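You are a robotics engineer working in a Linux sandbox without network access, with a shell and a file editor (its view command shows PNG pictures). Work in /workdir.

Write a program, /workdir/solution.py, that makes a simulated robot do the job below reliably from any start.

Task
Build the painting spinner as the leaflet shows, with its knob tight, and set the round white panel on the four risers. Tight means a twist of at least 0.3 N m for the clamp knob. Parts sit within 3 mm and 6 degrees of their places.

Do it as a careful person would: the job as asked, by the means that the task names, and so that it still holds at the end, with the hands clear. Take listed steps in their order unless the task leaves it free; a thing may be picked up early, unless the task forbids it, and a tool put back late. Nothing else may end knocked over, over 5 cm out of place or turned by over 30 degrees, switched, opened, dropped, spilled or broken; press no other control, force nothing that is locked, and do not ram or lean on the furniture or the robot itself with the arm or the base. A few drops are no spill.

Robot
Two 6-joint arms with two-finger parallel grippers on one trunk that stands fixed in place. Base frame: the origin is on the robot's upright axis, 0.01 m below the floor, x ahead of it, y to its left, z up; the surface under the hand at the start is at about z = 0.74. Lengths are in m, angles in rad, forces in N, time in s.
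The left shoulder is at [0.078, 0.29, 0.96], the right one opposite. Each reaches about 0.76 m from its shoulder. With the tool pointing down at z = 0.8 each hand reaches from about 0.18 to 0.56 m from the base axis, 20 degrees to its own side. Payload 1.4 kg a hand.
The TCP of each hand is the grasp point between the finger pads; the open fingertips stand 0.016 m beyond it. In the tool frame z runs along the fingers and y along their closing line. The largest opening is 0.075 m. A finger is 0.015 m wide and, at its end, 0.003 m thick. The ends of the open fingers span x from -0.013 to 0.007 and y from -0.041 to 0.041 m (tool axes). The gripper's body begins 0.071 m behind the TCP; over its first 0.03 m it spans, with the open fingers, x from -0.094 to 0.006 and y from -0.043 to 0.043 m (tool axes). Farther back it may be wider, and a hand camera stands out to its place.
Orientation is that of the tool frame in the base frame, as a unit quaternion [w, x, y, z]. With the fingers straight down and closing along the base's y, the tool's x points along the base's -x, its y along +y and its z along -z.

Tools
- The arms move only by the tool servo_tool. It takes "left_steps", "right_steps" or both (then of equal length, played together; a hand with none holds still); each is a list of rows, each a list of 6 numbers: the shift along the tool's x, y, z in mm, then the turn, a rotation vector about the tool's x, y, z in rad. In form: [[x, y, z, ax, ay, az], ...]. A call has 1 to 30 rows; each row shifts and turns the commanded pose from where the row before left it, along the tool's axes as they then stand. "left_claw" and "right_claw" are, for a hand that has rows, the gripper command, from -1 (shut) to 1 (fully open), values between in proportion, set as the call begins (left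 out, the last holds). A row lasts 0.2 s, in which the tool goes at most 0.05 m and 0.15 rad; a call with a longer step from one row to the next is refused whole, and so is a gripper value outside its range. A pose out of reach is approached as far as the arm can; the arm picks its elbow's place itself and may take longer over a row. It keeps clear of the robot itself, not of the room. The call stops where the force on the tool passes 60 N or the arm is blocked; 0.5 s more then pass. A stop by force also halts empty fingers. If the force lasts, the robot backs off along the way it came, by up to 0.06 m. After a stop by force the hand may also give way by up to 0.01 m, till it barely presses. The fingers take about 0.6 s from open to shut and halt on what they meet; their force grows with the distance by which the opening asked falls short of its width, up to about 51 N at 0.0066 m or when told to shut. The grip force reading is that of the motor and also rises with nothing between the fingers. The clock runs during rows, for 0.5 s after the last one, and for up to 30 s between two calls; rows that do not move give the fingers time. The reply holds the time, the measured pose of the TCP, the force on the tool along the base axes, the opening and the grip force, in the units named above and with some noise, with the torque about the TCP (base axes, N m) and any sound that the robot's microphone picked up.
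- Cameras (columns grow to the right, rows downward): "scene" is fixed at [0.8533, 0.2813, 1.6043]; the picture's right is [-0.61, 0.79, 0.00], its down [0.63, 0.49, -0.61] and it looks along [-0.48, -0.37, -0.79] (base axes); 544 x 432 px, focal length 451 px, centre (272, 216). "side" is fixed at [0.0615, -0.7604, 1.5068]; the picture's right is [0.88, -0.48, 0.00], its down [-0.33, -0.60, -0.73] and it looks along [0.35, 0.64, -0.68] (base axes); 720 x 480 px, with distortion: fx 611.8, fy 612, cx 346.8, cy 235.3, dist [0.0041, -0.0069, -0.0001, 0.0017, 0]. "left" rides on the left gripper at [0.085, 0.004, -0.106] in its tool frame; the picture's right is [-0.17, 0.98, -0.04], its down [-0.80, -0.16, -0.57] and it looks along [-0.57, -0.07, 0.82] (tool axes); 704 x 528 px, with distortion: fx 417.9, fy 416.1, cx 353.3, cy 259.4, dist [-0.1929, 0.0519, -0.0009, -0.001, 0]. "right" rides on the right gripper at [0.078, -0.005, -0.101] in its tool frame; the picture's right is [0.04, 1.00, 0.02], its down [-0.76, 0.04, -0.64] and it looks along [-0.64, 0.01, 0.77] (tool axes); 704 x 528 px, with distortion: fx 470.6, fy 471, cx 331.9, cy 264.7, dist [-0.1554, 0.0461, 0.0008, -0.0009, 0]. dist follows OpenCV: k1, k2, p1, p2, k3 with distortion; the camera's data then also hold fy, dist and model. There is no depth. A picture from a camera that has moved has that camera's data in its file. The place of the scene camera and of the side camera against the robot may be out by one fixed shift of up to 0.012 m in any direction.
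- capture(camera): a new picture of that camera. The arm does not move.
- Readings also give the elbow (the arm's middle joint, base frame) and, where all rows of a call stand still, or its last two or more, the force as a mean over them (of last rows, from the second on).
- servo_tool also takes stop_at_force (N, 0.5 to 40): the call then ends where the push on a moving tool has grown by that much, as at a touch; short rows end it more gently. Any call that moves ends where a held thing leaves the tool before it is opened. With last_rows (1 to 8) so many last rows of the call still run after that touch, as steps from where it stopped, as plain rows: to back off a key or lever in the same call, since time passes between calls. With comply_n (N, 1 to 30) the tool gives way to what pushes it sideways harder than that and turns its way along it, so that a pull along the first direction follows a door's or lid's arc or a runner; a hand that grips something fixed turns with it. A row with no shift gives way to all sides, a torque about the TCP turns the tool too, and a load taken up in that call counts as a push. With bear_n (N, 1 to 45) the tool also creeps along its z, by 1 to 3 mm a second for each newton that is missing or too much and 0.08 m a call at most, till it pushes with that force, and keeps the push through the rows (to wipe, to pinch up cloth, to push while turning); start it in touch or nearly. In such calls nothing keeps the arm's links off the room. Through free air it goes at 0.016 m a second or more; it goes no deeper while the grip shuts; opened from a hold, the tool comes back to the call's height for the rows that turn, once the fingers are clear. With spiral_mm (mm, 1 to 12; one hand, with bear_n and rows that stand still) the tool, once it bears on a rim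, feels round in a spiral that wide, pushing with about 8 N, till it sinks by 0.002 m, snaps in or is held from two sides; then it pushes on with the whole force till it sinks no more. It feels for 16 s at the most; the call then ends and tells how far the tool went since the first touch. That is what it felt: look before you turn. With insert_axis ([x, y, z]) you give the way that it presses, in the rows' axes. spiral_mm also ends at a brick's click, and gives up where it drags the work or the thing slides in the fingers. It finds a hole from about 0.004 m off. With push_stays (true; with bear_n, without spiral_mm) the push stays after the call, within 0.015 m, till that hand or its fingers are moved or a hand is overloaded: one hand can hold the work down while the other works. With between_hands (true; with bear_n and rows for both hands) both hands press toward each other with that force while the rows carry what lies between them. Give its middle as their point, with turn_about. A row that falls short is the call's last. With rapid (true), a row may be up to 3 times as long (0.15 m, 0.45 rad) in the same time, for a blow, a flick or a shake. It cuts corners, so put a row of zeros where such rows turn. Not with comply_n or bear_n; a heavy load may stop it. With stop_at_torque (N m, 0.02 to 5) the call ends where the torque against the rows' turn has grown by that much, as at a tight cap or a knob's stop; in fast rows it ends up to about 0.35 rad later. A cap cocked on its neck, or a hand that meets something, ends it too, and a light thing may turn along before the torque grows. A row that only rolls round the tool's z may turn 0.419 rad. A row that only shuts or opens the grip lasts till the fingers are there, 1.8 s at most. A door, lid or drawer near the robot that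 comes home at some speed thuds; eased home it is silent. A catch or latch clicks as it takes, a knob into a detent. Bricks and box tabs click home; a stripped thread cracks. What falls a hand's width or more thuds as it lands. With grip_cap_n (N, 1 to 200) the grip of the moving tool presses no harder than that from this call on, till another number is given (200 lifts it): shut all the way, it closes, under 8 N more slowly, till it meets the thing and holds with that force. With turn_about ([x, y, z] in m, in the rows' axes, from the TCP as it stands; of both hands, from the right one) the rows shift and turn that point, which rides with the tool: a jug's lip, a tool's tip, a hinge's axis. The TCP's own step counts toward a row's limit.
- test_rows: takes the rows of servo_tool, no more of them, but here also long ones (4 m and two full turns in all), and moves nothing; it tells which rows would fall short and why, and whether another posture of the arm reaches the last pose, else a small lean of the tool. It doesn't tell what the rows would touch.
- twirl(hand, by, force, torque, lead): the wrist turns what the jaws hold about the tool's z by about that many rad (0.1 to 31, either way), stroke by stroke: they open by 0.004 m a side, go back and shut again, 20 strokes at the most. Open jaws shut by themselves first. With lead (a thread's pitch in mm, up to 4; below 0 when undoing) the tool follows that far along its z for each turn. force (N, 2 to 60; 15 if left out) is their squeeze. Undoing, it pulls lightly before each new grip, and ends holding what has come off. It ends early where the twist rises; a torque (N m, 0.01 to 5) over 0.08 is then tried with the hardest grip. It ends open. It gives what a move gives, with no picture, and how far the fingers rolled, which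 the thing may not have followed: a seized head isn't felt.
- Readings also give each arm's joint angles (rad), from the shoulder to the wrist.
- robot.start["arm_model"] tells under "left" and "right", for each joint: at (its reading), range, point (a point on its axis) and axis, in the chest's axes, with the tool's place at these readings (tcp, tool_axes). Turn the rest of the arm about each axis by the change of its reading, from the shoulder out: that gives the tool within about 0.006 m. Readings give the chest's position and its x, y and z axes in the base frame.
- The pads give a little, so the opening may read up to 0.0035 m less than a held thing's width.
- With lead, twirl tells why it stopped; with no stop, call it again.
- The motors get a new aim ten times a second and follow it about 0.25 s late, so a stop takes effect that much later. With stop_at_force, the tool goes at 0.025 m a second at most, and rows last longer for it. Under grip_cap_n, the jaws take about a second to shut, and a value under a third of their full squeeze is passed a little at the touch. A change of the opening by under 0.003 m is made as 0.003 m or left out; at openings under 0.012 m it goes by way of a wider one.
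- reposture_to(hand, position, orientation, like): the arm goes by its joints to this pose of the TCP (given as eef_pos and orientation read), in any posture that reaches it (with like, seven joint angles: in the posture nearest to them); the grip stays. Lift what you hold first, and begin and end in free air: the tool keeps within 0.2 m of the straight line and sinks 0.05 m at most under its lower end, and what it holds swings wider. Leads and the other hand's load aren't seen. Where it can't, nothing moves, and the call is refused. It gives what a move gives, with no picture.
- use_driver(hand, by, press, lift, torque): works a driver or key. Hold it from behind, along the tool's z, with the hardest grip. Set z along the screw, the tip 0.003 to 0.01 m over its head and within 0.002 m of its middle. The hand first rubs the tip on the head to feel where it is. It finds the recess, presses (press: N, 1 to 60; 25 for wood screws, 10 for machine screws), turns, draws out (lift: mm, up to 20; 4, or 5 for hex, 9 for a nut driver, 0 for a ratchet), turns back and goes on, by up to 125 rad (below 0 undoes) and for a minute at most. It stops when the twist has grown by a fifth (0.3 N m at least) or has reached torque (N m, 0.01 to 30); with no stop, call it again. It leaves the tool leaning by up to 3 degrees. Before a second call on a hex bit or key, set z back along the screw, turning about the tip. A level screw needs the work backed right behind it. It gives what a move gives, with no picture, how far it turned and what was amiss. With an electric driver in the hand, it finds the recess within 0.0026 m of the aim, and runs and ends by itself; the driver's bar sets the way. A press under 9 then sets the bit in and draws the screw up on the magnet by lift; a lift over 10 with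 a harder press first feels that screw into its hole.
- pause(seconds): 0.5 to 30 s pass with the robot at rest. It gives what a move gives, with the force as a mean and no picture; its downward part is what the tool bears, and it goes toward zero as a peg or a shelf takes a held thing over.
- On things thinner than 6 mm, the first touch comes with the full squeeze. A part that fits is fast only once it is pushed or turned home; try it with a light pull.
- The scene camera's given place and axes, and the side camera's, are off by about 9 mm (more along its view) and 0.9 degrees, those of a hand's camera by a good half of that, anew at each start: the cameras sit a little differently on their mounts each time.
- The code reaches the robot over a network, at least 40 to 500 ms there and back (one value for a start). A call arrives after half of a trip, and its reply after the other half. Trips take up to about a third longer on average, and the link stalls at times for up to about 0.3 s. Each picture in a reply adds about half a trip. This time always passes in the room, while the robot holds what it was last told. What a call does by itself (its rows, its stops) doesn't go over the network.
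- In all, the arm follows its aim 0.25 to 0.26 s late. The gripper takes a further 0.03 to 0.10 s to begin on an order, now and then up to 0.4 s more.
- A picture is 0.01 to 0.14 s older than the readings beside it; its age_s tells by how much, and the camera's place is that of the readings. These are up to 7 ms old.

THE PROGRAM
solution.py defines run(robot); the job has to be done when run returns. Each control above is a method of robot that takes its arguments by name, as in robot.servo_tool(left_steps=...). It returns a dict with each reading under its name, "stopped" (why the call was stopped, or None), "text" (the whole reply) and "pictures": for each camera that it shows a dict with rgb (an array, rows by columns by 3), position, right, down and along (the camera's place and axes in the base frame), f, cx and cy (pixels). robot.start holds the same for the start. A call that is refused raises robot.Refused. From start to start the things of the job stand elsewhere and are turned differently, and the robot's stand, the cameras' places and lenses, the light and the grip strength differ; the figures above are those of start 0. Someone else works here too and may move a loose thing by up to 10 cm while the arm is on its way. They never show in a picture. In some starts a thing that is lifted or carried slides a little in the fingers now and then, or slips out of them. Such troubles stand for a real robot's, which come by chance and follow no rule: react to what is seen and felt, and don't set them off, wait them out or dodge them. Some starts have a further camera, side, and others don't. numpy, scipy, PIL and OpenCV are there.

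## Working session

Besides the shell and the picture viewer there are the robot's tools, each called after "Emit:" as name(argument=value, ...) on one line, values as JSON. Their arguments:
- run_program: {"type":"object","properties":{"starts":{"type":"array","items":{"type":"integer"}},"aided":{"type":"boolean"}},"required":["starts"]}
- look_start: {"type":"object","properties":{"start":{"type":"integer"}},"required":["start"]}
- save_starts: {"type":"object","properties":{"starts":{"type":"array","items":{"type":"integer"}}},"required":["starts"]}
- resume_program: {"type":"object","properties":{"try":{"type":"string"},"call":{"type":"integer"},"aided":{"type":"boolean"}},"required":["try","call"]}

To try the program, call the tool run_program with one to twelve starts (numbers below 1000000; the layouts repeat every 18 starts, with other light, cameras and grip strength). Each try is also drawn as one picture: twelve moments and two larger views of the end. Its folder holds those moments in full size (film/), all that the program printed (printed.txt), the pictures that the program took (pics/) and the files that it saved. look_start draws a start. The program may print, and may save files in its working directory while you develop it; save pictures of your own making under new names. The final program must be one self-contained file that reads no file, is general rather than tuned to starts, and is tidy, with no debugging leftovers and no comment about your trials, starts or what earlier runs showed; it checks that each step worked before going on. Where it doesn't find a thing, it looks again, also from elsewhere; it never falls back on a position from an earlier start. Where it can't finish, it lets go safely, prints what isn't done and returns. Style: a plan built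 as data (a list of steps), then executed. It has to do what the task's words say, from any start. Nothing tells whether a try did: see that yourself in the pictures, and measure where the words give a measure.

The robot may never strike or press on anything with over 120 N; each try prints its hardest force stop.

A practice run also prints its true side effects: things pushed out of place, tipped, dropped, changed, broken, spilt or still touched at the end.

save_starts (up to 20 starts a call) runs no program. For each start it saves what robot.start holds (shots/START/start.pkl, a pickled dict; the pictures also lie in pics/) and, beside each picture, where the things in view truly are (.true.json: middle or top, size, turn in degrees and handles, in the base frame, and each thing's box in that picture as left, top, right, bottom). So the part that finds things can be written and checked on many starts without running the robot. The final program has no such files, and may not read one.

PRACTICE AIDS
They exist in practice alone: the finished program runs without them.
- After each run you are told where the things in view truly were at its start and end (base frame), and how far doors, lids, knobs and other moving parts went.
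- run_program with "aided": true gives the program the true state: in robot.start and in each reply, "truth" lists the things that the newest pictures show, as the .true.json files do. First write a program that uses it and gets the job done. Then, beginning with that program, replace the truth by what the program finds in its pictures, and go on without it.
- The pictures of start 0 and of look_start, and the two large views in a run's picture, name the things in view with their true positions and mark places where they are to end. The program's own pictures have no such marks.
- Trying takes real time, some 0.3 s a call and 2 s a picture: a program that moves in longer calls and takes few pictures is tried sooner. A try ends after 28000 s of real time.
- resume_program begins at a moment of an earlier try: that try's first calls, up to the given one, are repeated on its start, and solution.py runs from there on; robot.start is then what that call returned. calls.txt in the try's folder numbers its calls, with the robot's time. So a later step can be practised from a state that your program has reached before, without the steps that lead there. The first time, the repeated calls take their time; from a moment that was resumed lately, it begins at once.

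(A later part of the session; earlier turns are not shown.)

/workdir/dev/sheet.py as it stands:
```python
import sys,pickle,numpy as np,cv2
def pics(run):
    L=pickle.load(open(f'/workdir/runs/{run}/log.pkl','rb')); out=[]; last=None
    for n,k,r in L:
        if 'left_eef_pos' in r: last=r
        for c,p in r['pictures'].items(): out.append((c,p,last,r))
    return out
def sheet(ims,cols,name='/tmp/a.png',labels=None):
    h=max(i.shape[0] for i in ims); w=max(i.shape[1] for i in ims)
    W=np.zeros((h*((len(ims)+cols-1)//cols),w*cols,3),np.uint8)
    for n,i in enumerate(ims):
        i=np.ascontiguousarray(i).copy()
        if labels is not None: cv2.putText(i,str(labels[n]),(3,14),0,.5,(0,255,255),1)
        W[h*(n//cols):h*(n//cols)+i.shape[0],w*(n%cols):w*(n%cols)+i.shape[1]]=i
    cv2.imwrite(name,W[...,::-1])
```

```bash
cd /workdir && sed -n 1,330p src/80_build.py
```

```text
# ---------------------------------------------------------------- building

@dataclass
class Seat:
    """Where a part goes, at the kit's full size."""
    kind: Kind
    height: float  # of its middle over the board
    rim: float  # how far above that it first meets its spindle, stud or hole
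    give: float = 0  # how far that gives way under a light push
    short: float = 0  # how far above its seat it is let go, to keep the fingers clear


SEATS = {seat.kind: seat for seat in (
    Seat(COLLAR, 31, 65), Seat(BEARING, 45, 49), Seat(SHIELD, 56, 37), Seat(HUB, 92, 27), Seat(ARM, 106, 24),
    Seat(WASHER, 114.5, 10, short=3), Seat(KNOB, 124.5, 7.5), Seat(RISER, 127.5, 11, give=7), Seat(PANEL, 145, 14))}
FEELING = np.vstack([np.zeros((2, 3)), 1.6 * level(np.arange(5) * 144 * DEG)])  # where a part is tried, round its seat
TIGHT, AIMED_TWIST = .4, .55  # N m on the knob: the least that is accepted, and what is aimed at
PANEL_BITE = 16  # how far the tool's grasp point lies inside the panel's rim


class Builder(Hands):
    """The steps of the leaflet."""

    knob_turned = knob_twist = 0.
    panel_doubted = False  # a look at the panel's edge may mislead, so a second look from above overrules it

    # ---- the spinner

    def all_of(self, kind, fitted=None):
        return [part for part in self.parts if part.kind is kind and fitted in (None, part.fitted)]

    def stack(self):
        """The foot with all that is fitted to it."""
        return [part for part in self.parts if part.fitted or part.kind is FOOT]

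    def rotor(self):
        return [part for part in self.parts if part.fitted and part.kind in (HUB, ARM, RISER)]

    def on_axis(self, height):
        """The pose on the spindle's axis at this height, turned with the hub."""
        yaw = heading(self.all_of(HUB)[0].at[:3, 0]) if self.rotor() else 0.
        return pose([*place(self.all_of(FOOT)[0].at)[:2], self.board[2, 3] + height * self.scale], yaw * Z)

    def note_turn(self, angle):
        turn = about(place(self.on_axis(0)), angle * Z)
        for part in self.rotor():
            part.at = turn @ part.at
        return turn

    def joined(self, parts, height):
        """Several parts as one shape, with its pose on the spindle's axis."""
        frame, shape = self.on_axis(height), Shape()
        for part in parts:
            shape.join(part.shape, inverse(frame) @ part.at)
        return shape.finished(), frame

    def sight_foot(self, views, reach):
        """Note where the foot has slid to, if it is in sight."""
        stack = self.stack()
        shape, frame = self.joined(stack[:1] if self.rotor() else stack, 10)
        others = self.in_sight(stack[:1] if self.rotor() else stack)
        slid = scan(views, shape, [frame], grid(span(reach, 1.5), span(reach, 1.5), [0]), others)[0]
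        found = best_fit(views, shape, [frame, slid], leeway([2, 2, .3], .1), others)
        trace("foot", found.score, found.count, gap(found.at, frame)[:3])  # dev
        if found.count < 80:
            return
        if found.score < .3:
            raise Trouble("the spinner's foot is not where it was")
        for part in stack:
            part.at = pose((place(found.at) - place(frame)) * [1, 1, 0]) @ part.at

    def sight_rotor(self, views):
        """Note how the rotor has turned."""
        rotor = self.rotor()
        (shape, frame), others = self.joined(rotor, 106), self.in_sight(rotor)
        turns = frame @ rolls(Z, span(90 if len(rotor) == 2 else 45, 1.5))
        turned = scan(views, shape, turns, grid(span(1.5, 1.5), span(1.5, 1.5), [0]), others)[0]
        found = best_fit(views, shape, [frame, turned], leeway(.5, [.1, .1, 4]), others)
        trace("rotor", found.score, found.count, gap(found.at, frame) * [1, 1, 1, 57, 57, 57], true_of("hub"))  # dev
        if found.evidence < .15:
            raise Trouble("the spinner is not as expected")
        self.note_turn(gap(found.at, frame)[5])

    def sight_spinner(self, views, reach=12):
        """Note how the spinner stands, and correct the poses of the cameras and hands by what they see of it."""
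        self.sight_foot(views, reach)
        if self.rotor():
            self.sight_rotor(views)
        (shape, frame), others = self.joined(self.stack(), 80), self.in_sight(self.stack())
        for view in views:
            aside = scan([view], shape, [frame], grid(span(8, .7), span(8, .7), [0]) @ view.at[:3, :3].T, others)[0]
            found = max((fit([view], shape, guess, lever(view.at, frame) @ leeway(1.5, .4), (*wide, 4, 3, 2, 1.5), others, frame)
                         for guess, wide in ((frame, ()), (frame, (14, 10, 7)), (aside, (7,)))), key=lambda each: each.score)
            trace("  tie", view.arm.side, found.score, found.count, gap(found.at, frame) * [1, 1, 1, 57, 57, 57])  # dev
            view.at = frame @ inverse(found.at) @ view.at
            if view.read is view.arm.read:
                view.arm.trim = gap(view.at @ inverse(view.arm.lens), view.arm.truly(view.read))
        for part in self.all_of(ARM, True):
            found = fit(views, part.shape, part.at, leeway(.1, [.05, .05, 1]), (3, 2, 1.5), self.in_sight([part]))
            part.at = nudged(part.at, gap(found.at, part.at) * [0, 0, 0, 0, 0, 1])

    def find_spinner(self):
        """Look from several sides where the spinner stands; gives the pictures."""
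        foot, *fitted = self.stack()
        views = self.look_from_sides(place(self.board if foot.lost else foot.at) + 30 * Z, 330)
        if not foot.lost:
            with suppress(Trouble):
                self.sight_spinner(views, 25)
                return views
        before = foot.at
        for part in fitted:
            part.lost = True
        try:
            self.search(foot)
        finally:
            for part in fitted:
                part.at, part.lost = pose((place(foot.at) - place(before)) * [1, 1, 0]) @ part.at, False
        views = self.look_from_sides(place(foot.at) + 30 * Z, 330)
        self.sight_spinner(views)
        return views

    def refresh(self, part, view):
        if part.fitted:
            self.sight_spinner([view])
        else:
            super().refresh(part, view)

    def plan_spin(self, angle):
        """How to turn the rotor: by the knob, or before that is on, by an arm or the hub."""
        handle = (self.all_of(KNOB, True) or self.all_of(ARM, True) or self.all_of(HUB))[0]
        grips, drawbacks = handle.grips()
        grips, drawbacks = grips.reshape(-1, 4, 4), np.repeat(drawbacks, grips.shape[1])
        poses = about(place(self.on_axis(0)), np.linspace(0, angle, 4)[:, None] * Z) @ handle.at
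        plans = [Carry()]
        for arm in self.arms:
            index, cost = cheapest(drawbacks + self.strain(arm, poses[:, None] @ grips, 35).max(0),
                                   lambda i: self.squeeze(arm, handle, handle.at, grips[i])[0])
            if index and not arm.load:
                plans.append(Carry(cost, handle, arm, grips[index], poses[-1]))
        return min(plans)

    def spin(self, angle):
        plan = self.plan_spin(angle)
        arm, handle = plan.arm, plan.part
        trace("spin", angle / DEG, arm.side, plan.cost)  # dev
        self.reach_for(handle, arm, plan.grip)
        arm.open(0)
        arm.circle(arm.at, place(self.on_axis(0)), angle)
        self.note_turn(angle)
        arm.open(handle.width(plan.grip) + SPREADS[0])
        arm.glide(raised(arm.at, 35))
        self.sight_spinner([self.look(arm)])

    def with_best_turn(self, planner, angles):
        """A plan; first the rotor is turned, where that makes it much easier."""
        best, turn = planner(), 0
        least = best.cost - 1.5
        for angle in np.outer(angles, (-DEG, DEG)).flat if self.rotor() else ():
            if best.cost > EASY:
                self.note_turn(angle)
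                plan = planner()
                self.note_turn(-angle)
                if plan.cost < least and self.plan_spin(angle):
                    best, turn, least = plan, angle, plan.cost
        if not turn:
            return best
        self.spin(turn)
        return planner()

    # ---- fitting a part

    def places(self, part):
        """The poses in which a part would sit right, and what speaks against each."""
        seat = self.on_axis(SEATS[part.kind].height)
        if part.kind is HUB:
            turns = np.arange(0, 360, 10)
            best = heading(place(seat) - self.nearer_arm(place(seat)).root) / DEG + 45
            return seat @ rolls(Z, turns), np.abs(wrap(turns - best, 90)) / 20
        if part.kind is ARM:
            slots, lower = seat @ rolls(Z, (0, 90, 180, 270)), [each for each in self.all_of(ARM, True) if each is not part]
            return (slots[np.abs(slots[:, :3, 0] @ lower[0].at[:3, 0]) < .5] @ FLIP if lower else slots), 0.
        if part.kind is RISER:
            holes = [pose(place(seat) + sign * ARM_HOLES[1] * self.scale * spoke.at[:3, 0])
                     for spoke, sign in product(self.all_of(ARM), (-1, 1))]
            return np.concatenate([part.turns(hole) for hole in holes if all(
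                norm(place(hole) - place(riser.at)) > 30 for riser in self.all_of(RISER, True))]), 0.
        return part.turns(seat), 0.

    def plan_fitting(self, part, at=None):
        if part.kind is KNOB:
            return self.plan(part, self.takings(part, at), self.stroke_starts, 30)
        seats, costs = self.places(part)
        return self.plan_to(part, seats, SEATS[part.kind].rim + 20, self.takings(part, at), costs)

    def search(self, part):
        """A part that was lost near the spinner may have fallen onto it."""
        if part.kind is not FOOT and part.at is not None and norm((place(part.at) - place(self.on_axis(0)))[:2]) < 160:
            part.lost = True
            views, seat = self.find_spinner(), SEATS[part.kind]
            poses = self.places(part)[0][::24 if part.kind.sides == 24 else 1]
            if part.kind is ARM:
                poses = (poses[:, None, None] @ rolls(Z, span(9, 3))[:, None] @ rolls(X, (0, 90))).reshape(-1, 4, 4)
            shifts = grid(span(12, 2), span(12, 2), np.arange(0, seat.rim + 4, 2))
            guesses = scan(views, part.shape, poses, shifts, self.things())[:3]
            found = best_fit(views, part.shape, guesses, leeway(3, 6), self.things())
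            trace_fit("fallen", views, part, found)  # dev
            if found.evidence > .3 and found.witnesses >= 2:
                part.at, part.lost = found.at, False
                return
        super().search(part)

    def next_part(self, kind):
        """The loose part of this kind to fit next: the one in the hand, or an arm that lies the right way up."""
        parts = self.all_of(kind, False)
        for part in self.all_of(FOOT) + parts:
            if part.lost:
                self.find_spinner() if part.kind is FOOT else self.search(part)
        return max(parts, key=lambda part: 3 * bool(self.holder(part)) + part.at[2, 2] * (1 if len(parts) > 1 else -1))

    def fetch(self, kind):
        """A plan that takes a part to its seat. A part that lies awkwardly is first made easier to take."""
        for _ in range(5):
            part = self.next_part(kind)
            parts = self.all_of(RISER, False) if kind is RISER and not self.holder(part) else [part]
            turns = {RISER: (30, 60, 90, 15, 45), ARM: (25, 45)}.get(kind, ())
            plan = self.with_best_turn(lambda: min(map(self.plan_fitting, parts)), turns)
            for bearable, planner in ((12 if kind is RISER else EASY, self.plan_detour), (15, self.plan_turning),
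                                      (10, self.plan_clearing), (15, self.plan_drag)):
                if plan.cost > bearable:
                    plan = min(plan, planner(part))
                    trace("fetch", kind.name, planner.__name__, plan.cost)  # dev
            if not plan:
                break
            if not plan.action:
                return plan
            plan.action(plan)
        raise Trouble(f"there is no way to bring the {kind.name} to its place")

    def plan_detour(self, part):
        """How to put a part where it is easier to take to its seat, or at least more nearly upright."""
        return self.plan_aside(part, lambda at: min(
            self.plan_fitting(part, at).cost, 25 + 5 * tilt(at) * (not part.kind.reversible)))

    def plan_turning(self, part):
        """How to turn an arm over that lies the wrong way up."""
        seats = self.places(part)[0]
        wrong = part.kind is ARM and dot(part.at[:3, 2], seats[0, :3, 2]) < .7
        return self.plan_pass(part, seats) if wrong else Carry()

    def plan_clearing(self, part):
        """How to make room for taking a part by putting a neighbour aside."""
        def onward(at):
            before, other.at = other.at, at
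            cost = min(self.plan_fitting(part).cost, self.plan_detour(part).cost, 40 if apart < 30 else np.inf)
            other.at = before
            return cost

        plans = [Carry()]
        for other in [] if self.holder(part) else self.parts:
            if other is not part and other.kind.tips and other.kind is not RISER and not (other.fitted or other.lost):
                apart = other.shape.apart(other.at[None], part.shape, part.at, 120.)[0]
                if apart < 120:
                    plans.append(self.plan_aside(other, onward))
        return min(plans)

    def line_up(self, arm, goal):
        """See the spinner and the held part with both cameras; gives the part's goal as it now stands."""
        views = [self.look(each, at_load=True) for each in (arm, self.other(arm))]
        before = self.on_axis(0)
        self.sight_spinner(views)
        if not self.sight_load(arm, views):
            arm.grip_is_bad = True
            raise Trouble(f"the {arm.load.kind.name} is not in the fingers as expected")
        goal = self.on_axis(0) @ inverse(before) @ goal
        if arm.load.kind is RISER:
            holes = place(self.places(arm.load)[0])
            goal[:3, 3] = holes[norm(holes - place(goal), axis=1).argmin()]
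        trace("lined", gap(arm.load_at, goal)[:3], true_of(arm.load.kind.name.split()[-1], arm.load_at), true_of("foot"), true_of("hub"))  # dev
        return goal

    def hover(self, arm, goal, rim):
        """Bring the held part over its goal, with the other hand's camera looking on."""
        self.park(self.other(arm))
        self.travel(arm, raised(goal @ arm.grip, rim + 20))
        self.watch(arm, raised(goal @ arm.grip, [0, rim + 30]))

    def insert(self, arm, goal):
        """Lower the held part onto its spindle or into its hole, feeling round where it doesn't go in at once."""
        part = arm.load
        seat, notched = SEATS[part.kind], part.kind is ARM and goal[2, 2] < 0
        rim = (seat.rim - 7 * notched) * self.scale
        entered = max(rim - seat.give - 9, seat.short + 3)
        self.hover(arm, goal, rim)
        for attempt, offset in enumerate(FEELING):
            goal = self.line_up(arm, goal)
            tool = pose(offset) @ goal @ arm.grip
            arm.descend(tool, rim + 4)
            trace("hover", gap(arm.at, tool)[:3], rim, true_of(part.kind.name.split()[-1], goal), true_of("foot"))  # dev
            for _ in range(3):
                arm.sink(tool, seat.short + 1.5, rim - 1)
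                stuck = arm.height_over(tool)
                if stuck < seat.short + 3:
                    break
                trace("blocked", gap(arm.at, tool)[:3], true_of(part.kind.name.split()[-1], goal), true_of("foot"))  # dev
                if attempt or stuck < rim - 3:
                    arm.wiggle(place(goal), 2.5, 3 * DEG * (part.kind is ARM))
                    trace("wiggled", gap(arm.at, tool)[:3], arm.force, true_of(part.kind.name.split()[-1], goal), true_of("foot"))  # dev
                if arm.height_over(tool) > stuck - 2:
                    break
            if arm.height_over(tool) < entered:
                if notched:
                    self.mesh(arm, tool)
                self.let_go(arm, max(rim + 15, 35))
                return goal
            arm.glide(raised(tool, rim + 20))
        arm.grip_is_bad = True
        raise Trouble(f"the {part.kind.name} doesn't go in")

    @staticmethod
    def mesh(arm, tool):
        """Work the upper arm into the lower one's notch, which may lie a little to one side."""
        for aside in (4, 4, -4, -4, -4, 4, 4):
            if arm.sink(tool, -.5):
                break
            arm.hop(aside * level(heading(tool[:3, 1])))
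            trace("hopped", aside, gap(arm.at, tool)[:3], arm.force, true_of("arm", arm.load_at))  # dev

    def check_seated(self, part, seat):
```

```bash
cd /workdir && sed -n 331,610p src/80_build.py
```

```text
        """See that a part that was let go sits in its place; a part that sits elsewhere counts as loose again."""
        part.at, part.fitted = seat, True
        with suppress(Trouble):
            views = [self.look(arm) for arm in self.arms]
            self.sight_spinner(views)
            if self.sits(part, views):
                return
        self.inspect([part])
        if not part.fitted:
            raise Trouble(f"the {part.kind.name} doesn't sit in its place")

    def fit_near_seat(self, part, views):
        others = self.in_sight([part])
        high = scan(views, part.shape, [part.at], np.outer(np.arange(SEATS[part.kind].rim + 2), Z), others)[0]
        return best_fit(views, part.shape, [part.at, high], leeway([.5, .5, 1], [1, 1, .5]), others, (4, 3, 2, 1.5))

    def sits(self, part, views):
        found = self.fit_near_seat(part, views)
        miss = gap(found.at, part.at)
        trace_fit("seated", views, part, found, miss * [1, 1, 1, 57, 57, 57], [true_of(part.kind.name.split()[-1], part.at)])  # dev
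        return found.score > .27 and norm(miss[:2]) < 2.5 and abs(miss[2]) < 2.5 and norm(miss[3:5]) < 5 * DEG

    def inspect(self, parts):
        """Look from several sides whether parts sit in their places; those that don't count as loose."""
        views = self.find_spinner()
        for part in parts:
            if not self.sits(part, views):
                found = self.fit_near_seat(part, views)
                part.at, part.fitted, part.lost = found.at, False, found.score < .3

    def fit_part(self, kind):
        """Bring a part to its seat, unless it has slipped into it by itself."""
        self.next_part(kind)
        for part in self.all_of(kind, False):
            seats = self.places(part)[0]
            misses = norm(gap(seats, part.at) * [1, 1, 1, 20, 20, 10], axis=1)
            if misses.min() < 4 and not self.holder(part):
                return self.check_seated(part, seats[misses.argmin()])
        plan = self.fetch(kind)
        self.take(plan)
        return self.check_seated(plan.part, self.insert(plan.arm, plan.goal))

    # ---- the knob

    def stroke_starts(self, arm, grips):
        """The knob's poses on the stud, the cheaper the farther each grip can turn it from there."""
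        poses = self.on_axis(SEATS[KNOB].height) @ rolls(Z, -np.arange(36) * 10)
        free = np.isfinite(self.strain(arm, poses[:, None] @ grips, 8))
        steps = np.cumprod([np.roll(free, -i, 0) for i in range(22)], 0).sum(0)
        slant = 8 * ramp(np.pi - tilt(grips), 30 * DEG, 60 * DEG)
        return poses[:, None], np.where(steps > 6, 80 / np.maximum(steps, 1) - 80 / 22 + slant, np.inf)

    def plan_brace(self, arm, tool):
        """Where the other hand's fingers keep the cross from turning along, and how far the knob then turns in a stroke."""
        helper, hub = self.other(arm), self.on_axis(104)
        tools = about(place(hub), -np.arange(23)[:, None] * 10 * DEG * Z) @ tool
        q = arm.joints(arm.reading(tools))
        free = (arm.slack(arm.joints(arm.reading(raised(tools, 8)))) > .04) & (arm.slack(q) > .04)
        spoke, yaw, pitch = grid(heading(hub[:3, 0]) + np.arange(4) * 90 * DEG, span(90, 15) * DEG, np.arange(30, 75, 10) * DEG).T
        ahead = level(spoke - 90 * DEG)
        tips = place(hub) + 128 * self.scale * level(spoke) + 29 * ahead
        braces = pose(tips) @ pointing(heading(tips - helper.root) + yaw, pitch) @ pose(-PAD)
        costs = self.strain(helper, braces, 40, 80 * DEG) / 3 + 3 * np.abs(dot(braces[:, :3, 2], ahead) + .2)

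        def steps(i):
            if self.room_at(helper, raised(braces[i], [0, 20, 40]), 0).min() < 4:
                return 0
            return np.cumprod(free & (self.room_between(arm, q, [(arm.hand(45), tools)], braces[i]) > 20)).sum()

        index, _ = cheapest(costs, lambda i: 100 / max(steps(i) - 1, .1) - 100 / free.cumprod().sum(), 120)
        if not index or steps(*index) < 5:
            raise Trouble("there is no room to hold the cross")
        trace("brace", steps(*index), free.cumprod().sum(), spoke[index] / DEG, yaw[index] / DEG, pitch[index] / DEG)  # dev
        return braces[index], (steps(*index) - 1) * 10 * DEG

    def stroke(self, arm, tool, length):
        """Turn the gripped knob clockwise, in steps that shrink as the twist rises; gives the angle turned."""
        middle, turned, idle = place(self.on_axis(0)), 0., np.clip(arm.moment[2], 0, .15)
        while turned < length and self.knob_twist < AIMED_TWIST:
            step = 50 if self.knob_turned < 3 * 360 * DEG else 25
            if self.knob_twist > .2:
                step = np.clip((AIMED_TWIST - self.knob_twist) * 45, 4, 15)
            step = min(step * DEG, length - turned)
            arm.circle(about(middle, -turned * Z) @ tool, middle, -step, 4 if self.knob_turned < 360 * DEG else 1)
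            turned, self.knob_turned = turned + step, self.knob_turned + step
            torque = arm.moment + np.cross(place(arm.at) - middle, arm.force) / 1000
            self.knob_twist = max(self.knob_twist, torque[2] - idle)
            trace("  turn", self.knob_turned / DEG, torque[2], idle, gap(arm.aim, arm.read) * [1, 1, 1, 57, 57, 57], arm.force, true_of("knob"), true_of("hub"))  # dev
        return turned

    def screw_on_knob(self):
        """Set the knob on the stud and turn it tight, while the other hand holds the cross."""
        knob = self.all_of(KNOB)[0]
        plan = self.plan_fitting(knob) if knob.fitted else self.fetch(KNOB)
        if not plan:
            raise Trouble("there is no way to turn the knob")
        arm, helper, goal, opening = plan.arm, self.other(plan.arm), plan.goal, knob.width(plan.grip) + 11
        if knob.fitted:
            arm.open(opening)
            self.park(helper)
            self.travel(arm, raised(goal @ plan.grip, 30))
            self.sight_spinner([self.look(arm)])
        else:
            self.knob_turned = self.knob_twist = 0.
            self.take(plan)
            self.hover(arm, goal, 10)
            goal = self.line_up(arm, goal)
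            arm.descend(goal @ arm.grip, 11)
            trace("hover", gap(arm.at, goal @ arm.grip)[:3], true_of("knob"), true_of("hub"))  # dev
            arm.sink(goal @ arm.grip, 1)
            start = raised(goal @ arm.grip, arm.height_over(goal @ arm.grip))
        goal[:3, 3] = place(self.on_axis(SEATS[KNOB].height))
        tool = goal @ self.ideal_grip(knob, plan.grip)
        brace, length = self.plan_brace(arm, tool)
        helper.open(0)
        self.travel(helper, raised(brace, 40))
        self.look(helper)
        helper.glide(brace)
        while self.knob_twist < AIMED_TWIST:
            if not arm.load:
                arm.glide(tool)
                arm.settle(tool, 1.5)
                arm.open(0)
                start = tool
            if not arm.holds(knob.width(plan.grip)) or self.knob_turned > 14 * 360 * DEG:
                knob.fitted, knob.lost = False, True
                raise Trouble("the knob doesn't take the thread")
            before = self.knob_twist
            turned = self.stroke(arm, start, length)
            arm.load, knob.at, knob.fitted = None, goal, True
            arm.open(opening)
            arm.circle(about(place(goal), -turned * Z) @ tool, place(goal), turned)
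            if min(before, self.knob_twist) > TIGHT:
                break
        arm.glide(raised(tool, 30))
        helper.glide(raised(brace, 40))
        self.note_turn(-5 * DEG)
        self.park(helper)
        self.inspect([knob])
        if not knob.fitted:
            raise Trouble("the knob doesn't sit in its place")

    @staticmethod
    def ideal_grip(part, grip):
        """The planned grip that is most like an actual one."""
        grips = part.grips()[0].reshape(-1, 4, 4)
        nearest = grips[norm(gap(grips, grip)[:, 3:], axis=1).argmin()]
        return pose(turn=gap(grip, nearest)[5] * Z) @ nearest

    # ---- the panel

    def edge_grips(self, arm, panel, at, pivot):
        """The easiest way to hold the panel by its rim: cost, its pose turned to suit, and the tilt that the wrist needs."""
        yaw, dip = grid(heading(place(at) - arm.root) + np.arange(10, 75, 3) * DEG, np.arange(0, 20, 1.5) * DEG).T
        poses, grip = pose(place(at), yaw[:, None] * Z), self.edge_grip(panel)
        tools, low = (poses @ about(point, dip[:, None] * Y) @ grip for point in (pivot, place(grip)))
        ways = np.stack([tools, raised(tools, 25), low, self.swung(arm, low, 25), self.swung(arm, low, 50)], 1)
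        slack = arm.slack(arm.joints(arm.reading(ways))).min(1)

        def tightness(i):
            room = self.room_at(arm, ways[i], 38, [panel]).min()
            return 4 * ramp(room, 16, 4) if room > 4 else np.inf

        index, cost = cheapest(np.where(slack > .06, dip / (5 * DEG) + 2 * ramp(slack, .16, .06), np.inf), tightness, 150)
        return Carry(cost, panel, arm, grip, poses[index] @ about(pivot, dip[index] * Y)) if index else Carry()

    @staticmethod
    def edge_grip(panel):
        return pose(turn=Y * np.pi / 2) @ pose((PANEL_BITE - panel.shape.size) * Z, Z * np.pi / 2)

    @staticmethod
    def swung(arm, tools, by):
        """Level tools drawn back as the arm swings about its shoulder, which leaves the wrist as it is."""
        here, there = place(tools) - arm.root, place(backed(tools, by)) - arm.root
        outward = level(heading(here)) * (norm(there[..., :2], axis=-1) - norm(here[..., :2], axis=-1))[..., None]
        return about(arm.root, (heading(there) - heading(here))[..., None] * Z) @ pose(outward) @ tools

    def take_panel(self, arm, panel):
        if panel.lost or not self.confirm(panel, self.look_from_sides(place(panel.at), 350), panel.at, 12):
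            self.search(panel)
        plan = self.edge_grips(arm, panel, panel.at, place(self.edge_grip(panel)))
        if not plan:
            raise Trouble("there is no way to take the panel")
        tool, before = plan.goal @ plan.grip, panel.at
        trace("take panel", plan.cost, tilt(plan.goal) / DEG, true_of("round"))  # dev
        self.park(self.other(arm))
        self.travel(arm, self.swung(arm, tool, 50))
        in_place = self.confirm(panel, [self.look(arm)], before) and norm(place(panel.at) - place(before)) < 18
        panel.at = before
        if not (in_place or self.panel_doubted):
            self.panel_doubted = True
            raise Trouble("the panel seems to have moved")
        arm.open(38)
        arm.glide(self.swung(arm, tool, 42))
        arm.glide(tool)
        arm.settle(tool, 1.5)
        shift = (place(arm.at) - place(tool)) * [1, 1, 0]
        arm.open(0)
        arm.load, arm.grip = panel, inverse(plan.goal) @ pose(shift) @ tool
        arm.swing(arm.joints(raised(arm.read, 30 + 110 * tilt(plan.goal))), 6)
        arm.allow_for_lag()
        trace("panel held", arm.opening, true_of("round"), place(arm.load_at), tilt(arm.load_at) / DEG)  # dev

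    def lay_panel(self):
        """Lay the panel between the risers' pins: far rim first, then the near rim is let down on the lower finger."""
        arm, watcher = self.arms
        panel, seat = self.all_of(PANEL)[0], self.on_axis(SEATS[PANEL].height)
        far_rim = np.array([panel.shape.size * np.sqrt(.5), 0, -panel.height / 2])
        plan = self.with_best_turn(lambda: self.edge_grips(arm, panel, seat, far_rim), (15, 30, 45))
        if not plan:
            raise Trouble("there is no way to lay the panel")
        if not arm.load:
            self.take_panel(arm, panel)
        self.park(watcher)
        self.travel(arm, raised(plan.goal @ arm.grip, 25))
        watcher.open(FULL_OPENING)
        views = []
        for yaw in (30, -30):
            self.face(watcher, place(seat), 380, yaw, 10)
            views.append(self.look(watcher, at_load=True))
        self.sight_spinner(views)
        shift = (place(self.on_axis(0)) - place(seat)) * [1, 1, 0]
        guess = scan(views, panel.shape, [arm.load_at], grid(span(20, 2), span(20, 2), span(6, 2)))[0]
        found = fit(views, panel.shape, guess, leeway([3, 3, 1], [1, 1, .1]), (6, 4, 3, 2, 1.5), self.things())
        trace_fit("panel", views, panel, found, gap(found.at, arm.load_at) * [1, 1, 1, 57, 57, 57], [true_of("round"), true_of("hub")])  # dev
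        if found.score < .35 or not arm.holds(panel.height):
            raise Trouble("the panel is not in the fingers as expected")
        arm.grip = inverse(found.at) @ arm.at
        tool = pose(shift) @ plan.goal @ arm.grip
        if self.room_at(arm, tool[None], 38)[0] < 2:
            raise Trouble("a riser is in the hand's way")
        arm.descend(tool, 16)
        trace("hover", true_of("round"), true_of("hub"))  # dev
        arm.sink(tool, 0)
        trace("down", true_of("round"), true_of("hub"))  # dev
        dip = tilt(plan.goal)
        low = pose(place(plan.goal @ about(far_rim, -dip * Y) @ arm.grip) + shift - place(tool)) @ tool
        arm.load, panel.at = None, seat
        arm.open(panel.height + 5 + 2 * PANEL_BITE * dip)
        arm.push(low, 4)
        trace("low", true_of("round"), true_of("hub"))  # dev
        arm.open(38)
        arm.glide(self.swung(arm, low, 50))
        self.check_seated(panel, pose(shift) @ seat)

    # ---- after trouble

    def recover(self):
        """Give up a load that isn't held right, and bring both hands clear."""
        self.unrest += .5
        for arm in self.arms:
            if arm.load and not arm.holds():
                arm.load.at, arm.load.lost, arm.load = arm.load_at, True, None
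            if not arm.load:
                arm.open(arm.opening + 15)
        for arm in self.arms:
            self.withdraw(arm)
        if self.parts:
            self.find_spinner()
        for arm in self.arms:
            if arm.load and arm.grip_is_bad:
                self.put_down(arm)

    def put_down(self, arm):
        plan = self.plan_aside(arm.load)
        if plan:
            self.set_aside(plan)

    def finish(self):
        """Put down whatever is still held, and leave the hands clear."""
        for arm in self.arms:
            with suppress(Trouble, self.robot.Refused):
                if arm.load:
                    self.put_down(arm)
                self.withdraw(arm)
```

```bash
cd /workdir && cat dev/harness.py dev/env.py dev/t_mem.py dev/ed.py build.py
```

```text
# ================================================================ development harness
import pickle as _pk, time as _tm, os as _os, traceback as _tb
np.set_printoptions(precision=2,suppress=True,linewidth=220)
class _D: calls=0; t=0; n=0; truth={}; f=None; last=None; bench=None; w0=_tm.time()
def trace(*a):
    if _D.f is None: _D.f=open('trace.txt','a')
    print('%d t%.0f'%(_D.calls,_D.t),*[('%.2f'%x if isinstance(x,float) else str(x).replace('\n','')) for x in a],file=_D.f,flush=True)
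def _show(v,items,z=1):
    im=cv2.resize(v.image.clip(0,255).astype(np.uint8),None,fx=z,fy=z,interpolation=cv2.INTER_CUBIC)
    for it in items:
        for u in v.outline(*it)[1]: cv2.circle(im,tuple(np.round(((u+.5)*z-.5)*16).astype(int).tolist()),11,(0,255,0),-1,cv2.LINE_AA,4)
    return im
def trace_view(b,v,f,g):
    _D.bench=b
    trace('view',v.arm.side[0],'sc %.2f n%d'%(f.score,f.count),'chg %.1f %.2f'%(norm(g[:3]),norm(g[3:])/DEG),'trim %.1f %.2f'%(norm(v.arm.trim[:3]),norm(v.arm.trim[3:])/DEG),'s%.4f'%b.scale)
    if not hasattr(v,'call'): v.call=_D.calls; v.pic=_D.pic
    _os.makedirs('views',exist_ok=True)
    _pk.dump(dict(pic={k:x for k,x in v.pic.items() if k!='rgb'},png=cv2.imencode('.png',v.pic['rgb'])[1],at=v.at,clear=cv2.imencode('.png',v.clear.astype(np.uint8))[1],board=b.board,scale=b.scale,side=v.arm.side,lens=v.arm.lens,read=v.read,grip=v.arm.grip,parts=[(p.kind.name,p.at,p is v.arm.load) for p in b.parts]),open('views/%04d.pkl'%v.call,'wb'))
def trace_fit(tag,views,part,f,*more):
    _D.n+=1; _os.makedirs('fits',exist_ok=True)
    trace('fit#%d'%_D.n,tag,part.kind.name,'sc %.2f n%d'%(f.score,f.count),place(f.at).round(1),'tilt %.1f'%(tilt(f.at)/DEG),*[np.array(m).T.ravel() for m in more])
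    v=views[-1]; p=place(f.at); z=float(np.clip(260/(2*min(part.shape.size*1.5+8,130)*v.focal[0]/norm(place(v.at)-p)),.37,4)); u=v.project(p[None])[0]
    im=cv2.getRectSubPix(_show(v,[(part.shape,f.at)],z),(260,260),tuple((np.clip(u,130/z,np.maximum(130/z,np.array(v.image.shape[1::-1])-130/z))*z).tolist()))[::-1,::-1].copy()
    cv2.putText(im,'%d c%d %s %.2f'%(_D.n,_D.calls,tag,f.score),(3,14),0,.5,(0,255,255),1); cv2.imwrite('fits/%03d.jpg'%_D.n,im[...,::-1])
def true_of(word,at=None):
    ts=[t for t in _D.last.get('truth',[]) if word in t['name']]
    if at is not None: ts=sorted(ts,key=lambda t:norm(np.array(t['centre'])*1e3-place(at))+abs(t['tilt']-tilt(at)/DEG)*(word=='arm'))[:1]
    return ' '.join('%s(%.0f %.0f %.0f y%.0f t%d)'%(word[:2],*np.array(t['centre'])*1e3,t['yaw'],t['tilt']) for t in ts)
class _Pk(_pk.Pickler):
    def persistent_id(s,o):
        if isinstance(o,_Robot): return 'robot'
        if isinstance(o,View): return 'none'
        if isinstance(o,Kind) or (isinstance(o,type) and globals().get(o.__name__) is o and o is not Rotation): return [k for k,v in globals().items() if v is o][0]
def checkpoint(b,tag=''):
    _os.makedirs('states',exist_ok=True)
    for a in b.arms: a.hands={}
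    b.tag=tag
    with open('states/%d.pkl'%_D.calls,'wb') as f: _Pk(f,2).dump(b)
    trace('CHECKPOINT',tag,'wall %.0f cpu %.0f'%(_tm.time()-_D.w0,_tm.process_time()))
def restore(robot,blob):
    import io,base64,zlib
    u=_pk.Unpickler(io.BytesIO(zlib.decompress(base64.b64decode(blob)))); u.persistent_load=lambda k:robot if k=='robot' else None if k=='none' else globals()[k]
    b=u.load()
    for a in b.arms:
        if 'left_eef_pos' in robot.start: old=a.read; a.note(robot.start); trace('restored',gap(old,a.read))
    b.put_board(b.board,b.scale)
    for a in b.arms: a.body=body_shape(50).finished()
    for p in b.parts: p.shape=Part(p.kind,b.scale).shape
    return b
class _Robot:
    def __init__(s,r): s.r=r; s.start=r.start; s.Refused=r.Refused; _D.last=r.start
    def __getattr__(s,n):
        def call(**k):
            r=getattr(s.r,n)(**k); _D.calls+=1; _D.t=r.get('time_s',_D.t)
            if 'truth' in r:
                _D.last=r
                for t in r['truth']: _D.truth[t['name'],tuple(np.round(t['centre'],2))]=t
            if n=='servo_tool':
                with open('servo.pkl','ab') as f: _pk.dump((_D.calls,k,{a:r[a] for a in r if a not in('text','truth','pictures')}),f)
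            if n=='capture': _D.pic=r['pictures'][k['camera']]
            odd=[(a,r[a]) for a in r if not a.startswith(('left_','right_','chest','left joints','right joints')) and a not in('text','time_s','truth','pictures') and r[a]]
            if odd: trace('ODD',odd)
            extra=[l for l in r.get('text','').split('\n') if l.split(':')[0] not in r and n!='capture' and l.strip()]
            if extra: trace('TEXT',extra)
            return r
        return call
def resume(robot):
    b=restore(robot,STATE); n=getattr(b,'done',0)
    if getattr(b,'tag','')=='trouble': b.recover()
    for step in PLAN[n:STOP]:
        if not carry_out(b,*step): print('Not done',step[0]); break
        b.done=n=n+1; checkpoint(b,step[0])
    b.finish()
STOP=None
import glob,pickle,os,sys,time
sys.path.insert(0,'/workdir/dev')
for _f in sorted(glob.glob('/workdir/src/[1-8]*.py')): exec(compile(open(_f).read(),_f,'exec'))
from truths import truth,STARTS
from sheet import sheet
np.set_printoptions(precision=2,suppress=True,linewidth=200)
def start(s): return pickle.load(open(f'/workdir/shots/{s}/start.pkl','rb'))
def toolpose(r,h):
    w,x,y,z=r[h+'_orientation']; return pose(np.array(r[h+'_eef_pos'])*1e3,Rotation.from_quat([x,y,z,w]).as_rotvec())
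def show(v,items,z=1,mask=False):
    im=v.image*(.6+.4*v.clear[...,None]) +(1-v.clear[...,None])*[0,0,50] if mask else v.image
    im=cv2.resize(im.clip(0,255).astype(np.uint8),None,fx=z,fy=z,interpolation=cv2.INTER_CUBIC)
    for it in items:
        for u in v.outline(it[0],it[1])[1]: cv2.circle(im,tuple(np.round(((u+.5)*z-.5)*16).astype(int)),11,it[2] if len(it)>2 else (0,255,0),-1,cv2.LINE_AA,4)
    return im
def zoom(v,items,p,mm=50,size=240):
    z=float(np.clip(size/(2*mm*v.focal[0]/norm(place(v.at)-p)),.5,6)); u=v.project(np.array(p)[None])[0]
    return cv2.getRectSubPix(show(v,items,z),(size,size),tuple(np.clip(u,0,[v.image.shape[1]-1,v.image.shape[0]-1])*z))[::-1,::-1]
def trace(*a): print(*a)
def trace_view(b,v,f,g): print(v.arm.side[0],'sc %.2f n%d'%(f.score,f.count),'chg %.1f %.2f'%(norm(g[:3]),norm(g[3:])/DEG),'trim %.1f %.2f'%(norm(v.arm.trim[:3]),norm(v.arm.trim[3:])/DEG),'s%.4f'%b.scale,place(b.board).round(1))
def load_state(path):
    import io
    u=pickle.Unpickler(open(glob.glob('/workdir/runs/'+path)[0],'rb')); u.persistent_load=lambda k:None if k in('robot','none') else globals()[k]
    b=u.load(); b.__dict__.setdefault('surveyed',True); b.put_board(b.board,b.scale)
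    for p in b.parts: p.shape=Part(p.kind,b.scale).shape
    for a in b.arms: a.body=body_shape(50).finished(); a.hands={}
    return b
def load_view(path):
    d=pickle.load(open(glob.glob(path if path[0]=='/' else '/workdir/runs/'+path)[0],'rb'))
    v=View(dict(d['pic'],rgb=cv2.imdecode(d['png'],1))); v.at=d['at']; v.clear=cv2.imdecode(d['clear'],0).astype(np.float32); v.d=d
    return v
def why(b,a,p,tool,op=None):
    poses=np.concatenate([raised(tool,[3,8]),backed(raised(tool,3),[20,APPROACH])]); h=a.hand(op or min(75,p.width+SPREAD)); read=a.reading(poses)
    wrist=carry(poses@inverse(read),a.bones(a.joints(read))[:,-3:])
    for n,s,at in [('board',b.board_shape,b.board),('room',b.room_shape,b.board)]+[(q.kind.name,q.shape,q.at) for q in b.parts if q is not p and q.at is not None]:
        g=h.apart(poses,s,at); w=s.distance(carry(inverse(at),wrist)).min(1)-42
        if min(g.min(),w.min())<8: print('  ',n,g,w)
    print('   trunk',h.apart(read,b.TRUNK,np.eye(4)))
SURVEYS=[1,3,6,8,9,12,13,14,16,25]
def survey_of(s,run='013',redo=False):
    d=f'/workdir/runs/{run}_start{s}'; b=load_state(f'{run}_start{s}/states/42.pkl'); vs=[load_view(f) for f in sorted(glob.glob(d+'/views/*.pkl'))]
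    T=pickle.load(open(d+'/truth.pkl','rb'))
    if redo:
        b.sightings=[]; b.surveyed=False; b.put_board(pose(place(b.board)+[10,5,5]),.96)
        for a in b.arms: a.errors=a.errors*0
        for v in vs*2:
            v.arm=b.arms[v.d['side']=='left']; v.read=v.d['read']; b.sightings=[x for x in b.sightings if x[1] is not v.read]; v.at=v.arm.truly(v.read)@v.arm.lens; b.register(v)
    r=np.array(sorted(t['centre'] for t in T if 'riser' in t['name']))*1e3; f=[t for t in T if 'foot' in t['name']][0]
    W=b.board@inverse(pose([f['centre'][0]*1e3,f['centre'][1]*1e3,f['foot_top_z'][0]*1e3],Z*heading(r[-1]-r[0])))
    for t in T: t['p']=carry(W,np.array([t['centre']])*1e3)[0]
    return b,vs,T,norm(r[-1]-r[0])/165
def servo(run):
    out=[]
    with open(f'/workdir/runs/{run}/servo.pkl','rb') as f:
        while True:
            try: out.append(pickle.load(f))
            except EOFError: return out
def why(b,a,p,grip,at=None):
    at=p.at if at is None else at; tool=at@grip
    poses=np.concatenate([raised(tool,[3,13,28]),backed(raised(tool,3),[20,APPROACH])]); h=a.hand(min(75,p.width(grip)+9)); read=a.reading(poses)
    wrist=carry(poses@inverse(read),a.bones(a.joints(read))[:,-3:]); out=[]
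    for n,s,w in [('board',b.board_shape,b.board),('room',b.room_shape,b.board)]+[(q.kind.name,q.shape,q.at) for q in b.parts if q is not p and q.at is not None]:
        g=h.apart(poses,s,w); ww=s.distance(carry(inverse(w),wrist)).min(1)-42; bb=a.body.apart(poses,s,w)
        if g.min()<2.5: out.append('%s hand%s'%(n,g.round()))
        if ww.min()<2.5: out.append('%s wrist%.0f'%(n,ww.min()))
        if bb.min()<4: out.append('%s body%.0f'%(n,bb.min()))
    t=h.apart(read,b.TRUNK,np.eye(4)).min()
    if t<3: out.append('trunk %.0f'%t)
    o=a.body.distance(carry(inverse(grip),p.shape.skin)).min()
    if o<4: out.append('own %.0f'%o)
    return '; '.join(out)
def explain(b,p,n=8):
    G,D=p.grips()
    for a in b.arms:
        s=b.strain(a,p.at@G,25); c=D[:,None]+s+4*np.abs((p.at@G)[...,2,1]); print(a.side,'reachable',np.isfinite(c).sum())
        for k in np.argsort(c,axis=None)[:n]:
            i=np.unravel_index(k,c.shape)
            if np.isfinite(c[i]): t=p.at@G[i]; print('  ',[int(x) for x in i],'c %.1f lean %.0f rel %.0f roll %.0f'%(c[i],180-tilt(t)/DEG,180-tilt(G[i])/DEG,np.arcsin(t[2,1])/DEG),'sq %.1f'%b.squeeze(a,p,p.at,G[i])[0],why(b,a,p,G[i]))
def top(b,size=520,extra=()):
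    im=np.full((int(size*.62),size,3),255,np.uint8); k=size/1350
    P=lambda p:np.c_[(700-p[:,1])*k,(850-p[:,0])*k].round().astype(np.int32)
    items=[(b.board_shape,b.board,(160,160,160)),(b.room_shape,b.board,(200,200,100)),(b.TRUNK,np.eye(4),(0,0,0))]+[(p.shape,p.at,(200,0,0) if 5<tilt(p.at)/DEG<175 else (0,0,200)) for p in b.parts]+[(*e,(0,160,0)) for e in extra]
    for s,at,c in items:
        for so in s.solids: cv2.polylines(im,[cv2.convexHull(P(carry(at,so)))],True,c,1,cv2.LINE_AA)
    for p in b.parts: cv2.putText(im,p.kind.name.split()[-1][0],tuple(P(place(p.at)[None])[0]+[6,-4]),0,.4,(0,0,0))
    for a in b.arms: cv2.circle(im,tuple(P(a.root[None])[0]),3,(0,0,0),-1); cv2.circle(im,tuple(P(a.root[None])[0]),int(600*k),(220,220,220),1)
    return im
exec(open('/workdir/dev/env.py').read())
import resource,tracemalloc
def trace(*a): pass
def trace_fit(tag,v,p,f,*m): print(' ',tag,p.kind.name,'%.2f'%f.score,f.count,place(f.at).round(), 'peak',tracemalloc.get_traced_memory()[1]>>20); tracemalloc.reset_peak()
def rss(t): print(t,resource.getrusage(0).ru_maxrss>>10,'peak',tracemalloc.get_traced_memory()[1]>>20); tracemalloc.reset_peak()
tracemalloc.start(); rss('base')
S=start(0); v=View(S['pictures']['left']); print(untwist(fit_fingers(v,75,toolpose(S,'left')))); rss('fingers')
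run='030_start118'; b=load_state(run+'/states/48.pkl'); vs=[load_view(f) for f in sorted(glob.glob(f'/workdir/runs/{run}/views/*.pkl'))[:21]]; rss('views')
b.survey=lambda:vs; b.take_stock(); rss('stock')
spot_board(vs[0],b.board,b.scale,leeway(3,1)); rss('spot_board'); b.calibrate(); rss('cal')
p=b.all_of(ARM)[0]; b.all_of(HUB)[0].fitted=True; b.plan_pass(p,b.places(p)[0]@FLIP); rss('pass')
b.plan_detour(b.all_of(KNOB)[0]); rss('detour'); b.plan_fitting(b.all_of(RISER)[0]); rss('riser'); b.plan_drag(b.all_of(KNOB)[0]); rss('drag')
import re
def sub(f,a,b,n=1):
    f='/workdir/'+(f if '.' in f else 'src/'+f+'.py'); s=open(f).read(); assert s.count(a)>=1 and (n==0 or s.count(a)==n),(f,s.count(a),a[:70]); open(f,'w').write(s.replace(a,b))
def method(f,name,new):
    """replace a def (with its decorators) by new text"""
    f='/workdir/'+(f if '.' in f else 'src/'+f+'.py'); s=open(f).read()
    m=list(re.finditer(r'^( *)(@\w+\n\1)?def %s\('%name,s,re.M)); assert len(m)==1,(f,name,len(m)); m=m[0]; ind=len(m.group(1))
    e=re.compile(r'\n+(?= {0,%d}\S)'%ind).search(s,m.end()); end=e.start() if e else len(s.rstrip('\n'))
    new=new.strip('\n')
    open(f,'w').write(s[:m.start()]+new+s[end:] if new else s[:m.start()].rstrip('\n')+s[end:])
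"""build.py            -> clean solution.py
   build.py dev [script] [state.pkl] -> with the harness"""
import glob,sys,re,base64,zlib,os
os.chdir('/workdir')
src=''.join(open(f).read() for f in sorted(glob.glob('src/*.py')))
if len(sys.argv)==1:
    src=''.join(l for l in src.splitlines(True) if not l.rstrip().endswith('# dev'))
else:
    src+=open('dev/harness.py').read()+'STATE=None\n'
    for a in sys.argv[2:]:
        if a.endswith('.pkl'): src+='STATE=%r\n_D.calls=%s\n'%(base64.b64encode(zlib.compress(open(a,'rb').read())).decode(),os.path.basename(a)[:-4])
        else: src+=open(a).read()
compile(src,'solution.py','exec'); open('solution.py','w').write(src); print(len(src.splitlines()),'lines',len(src),'chars')
```

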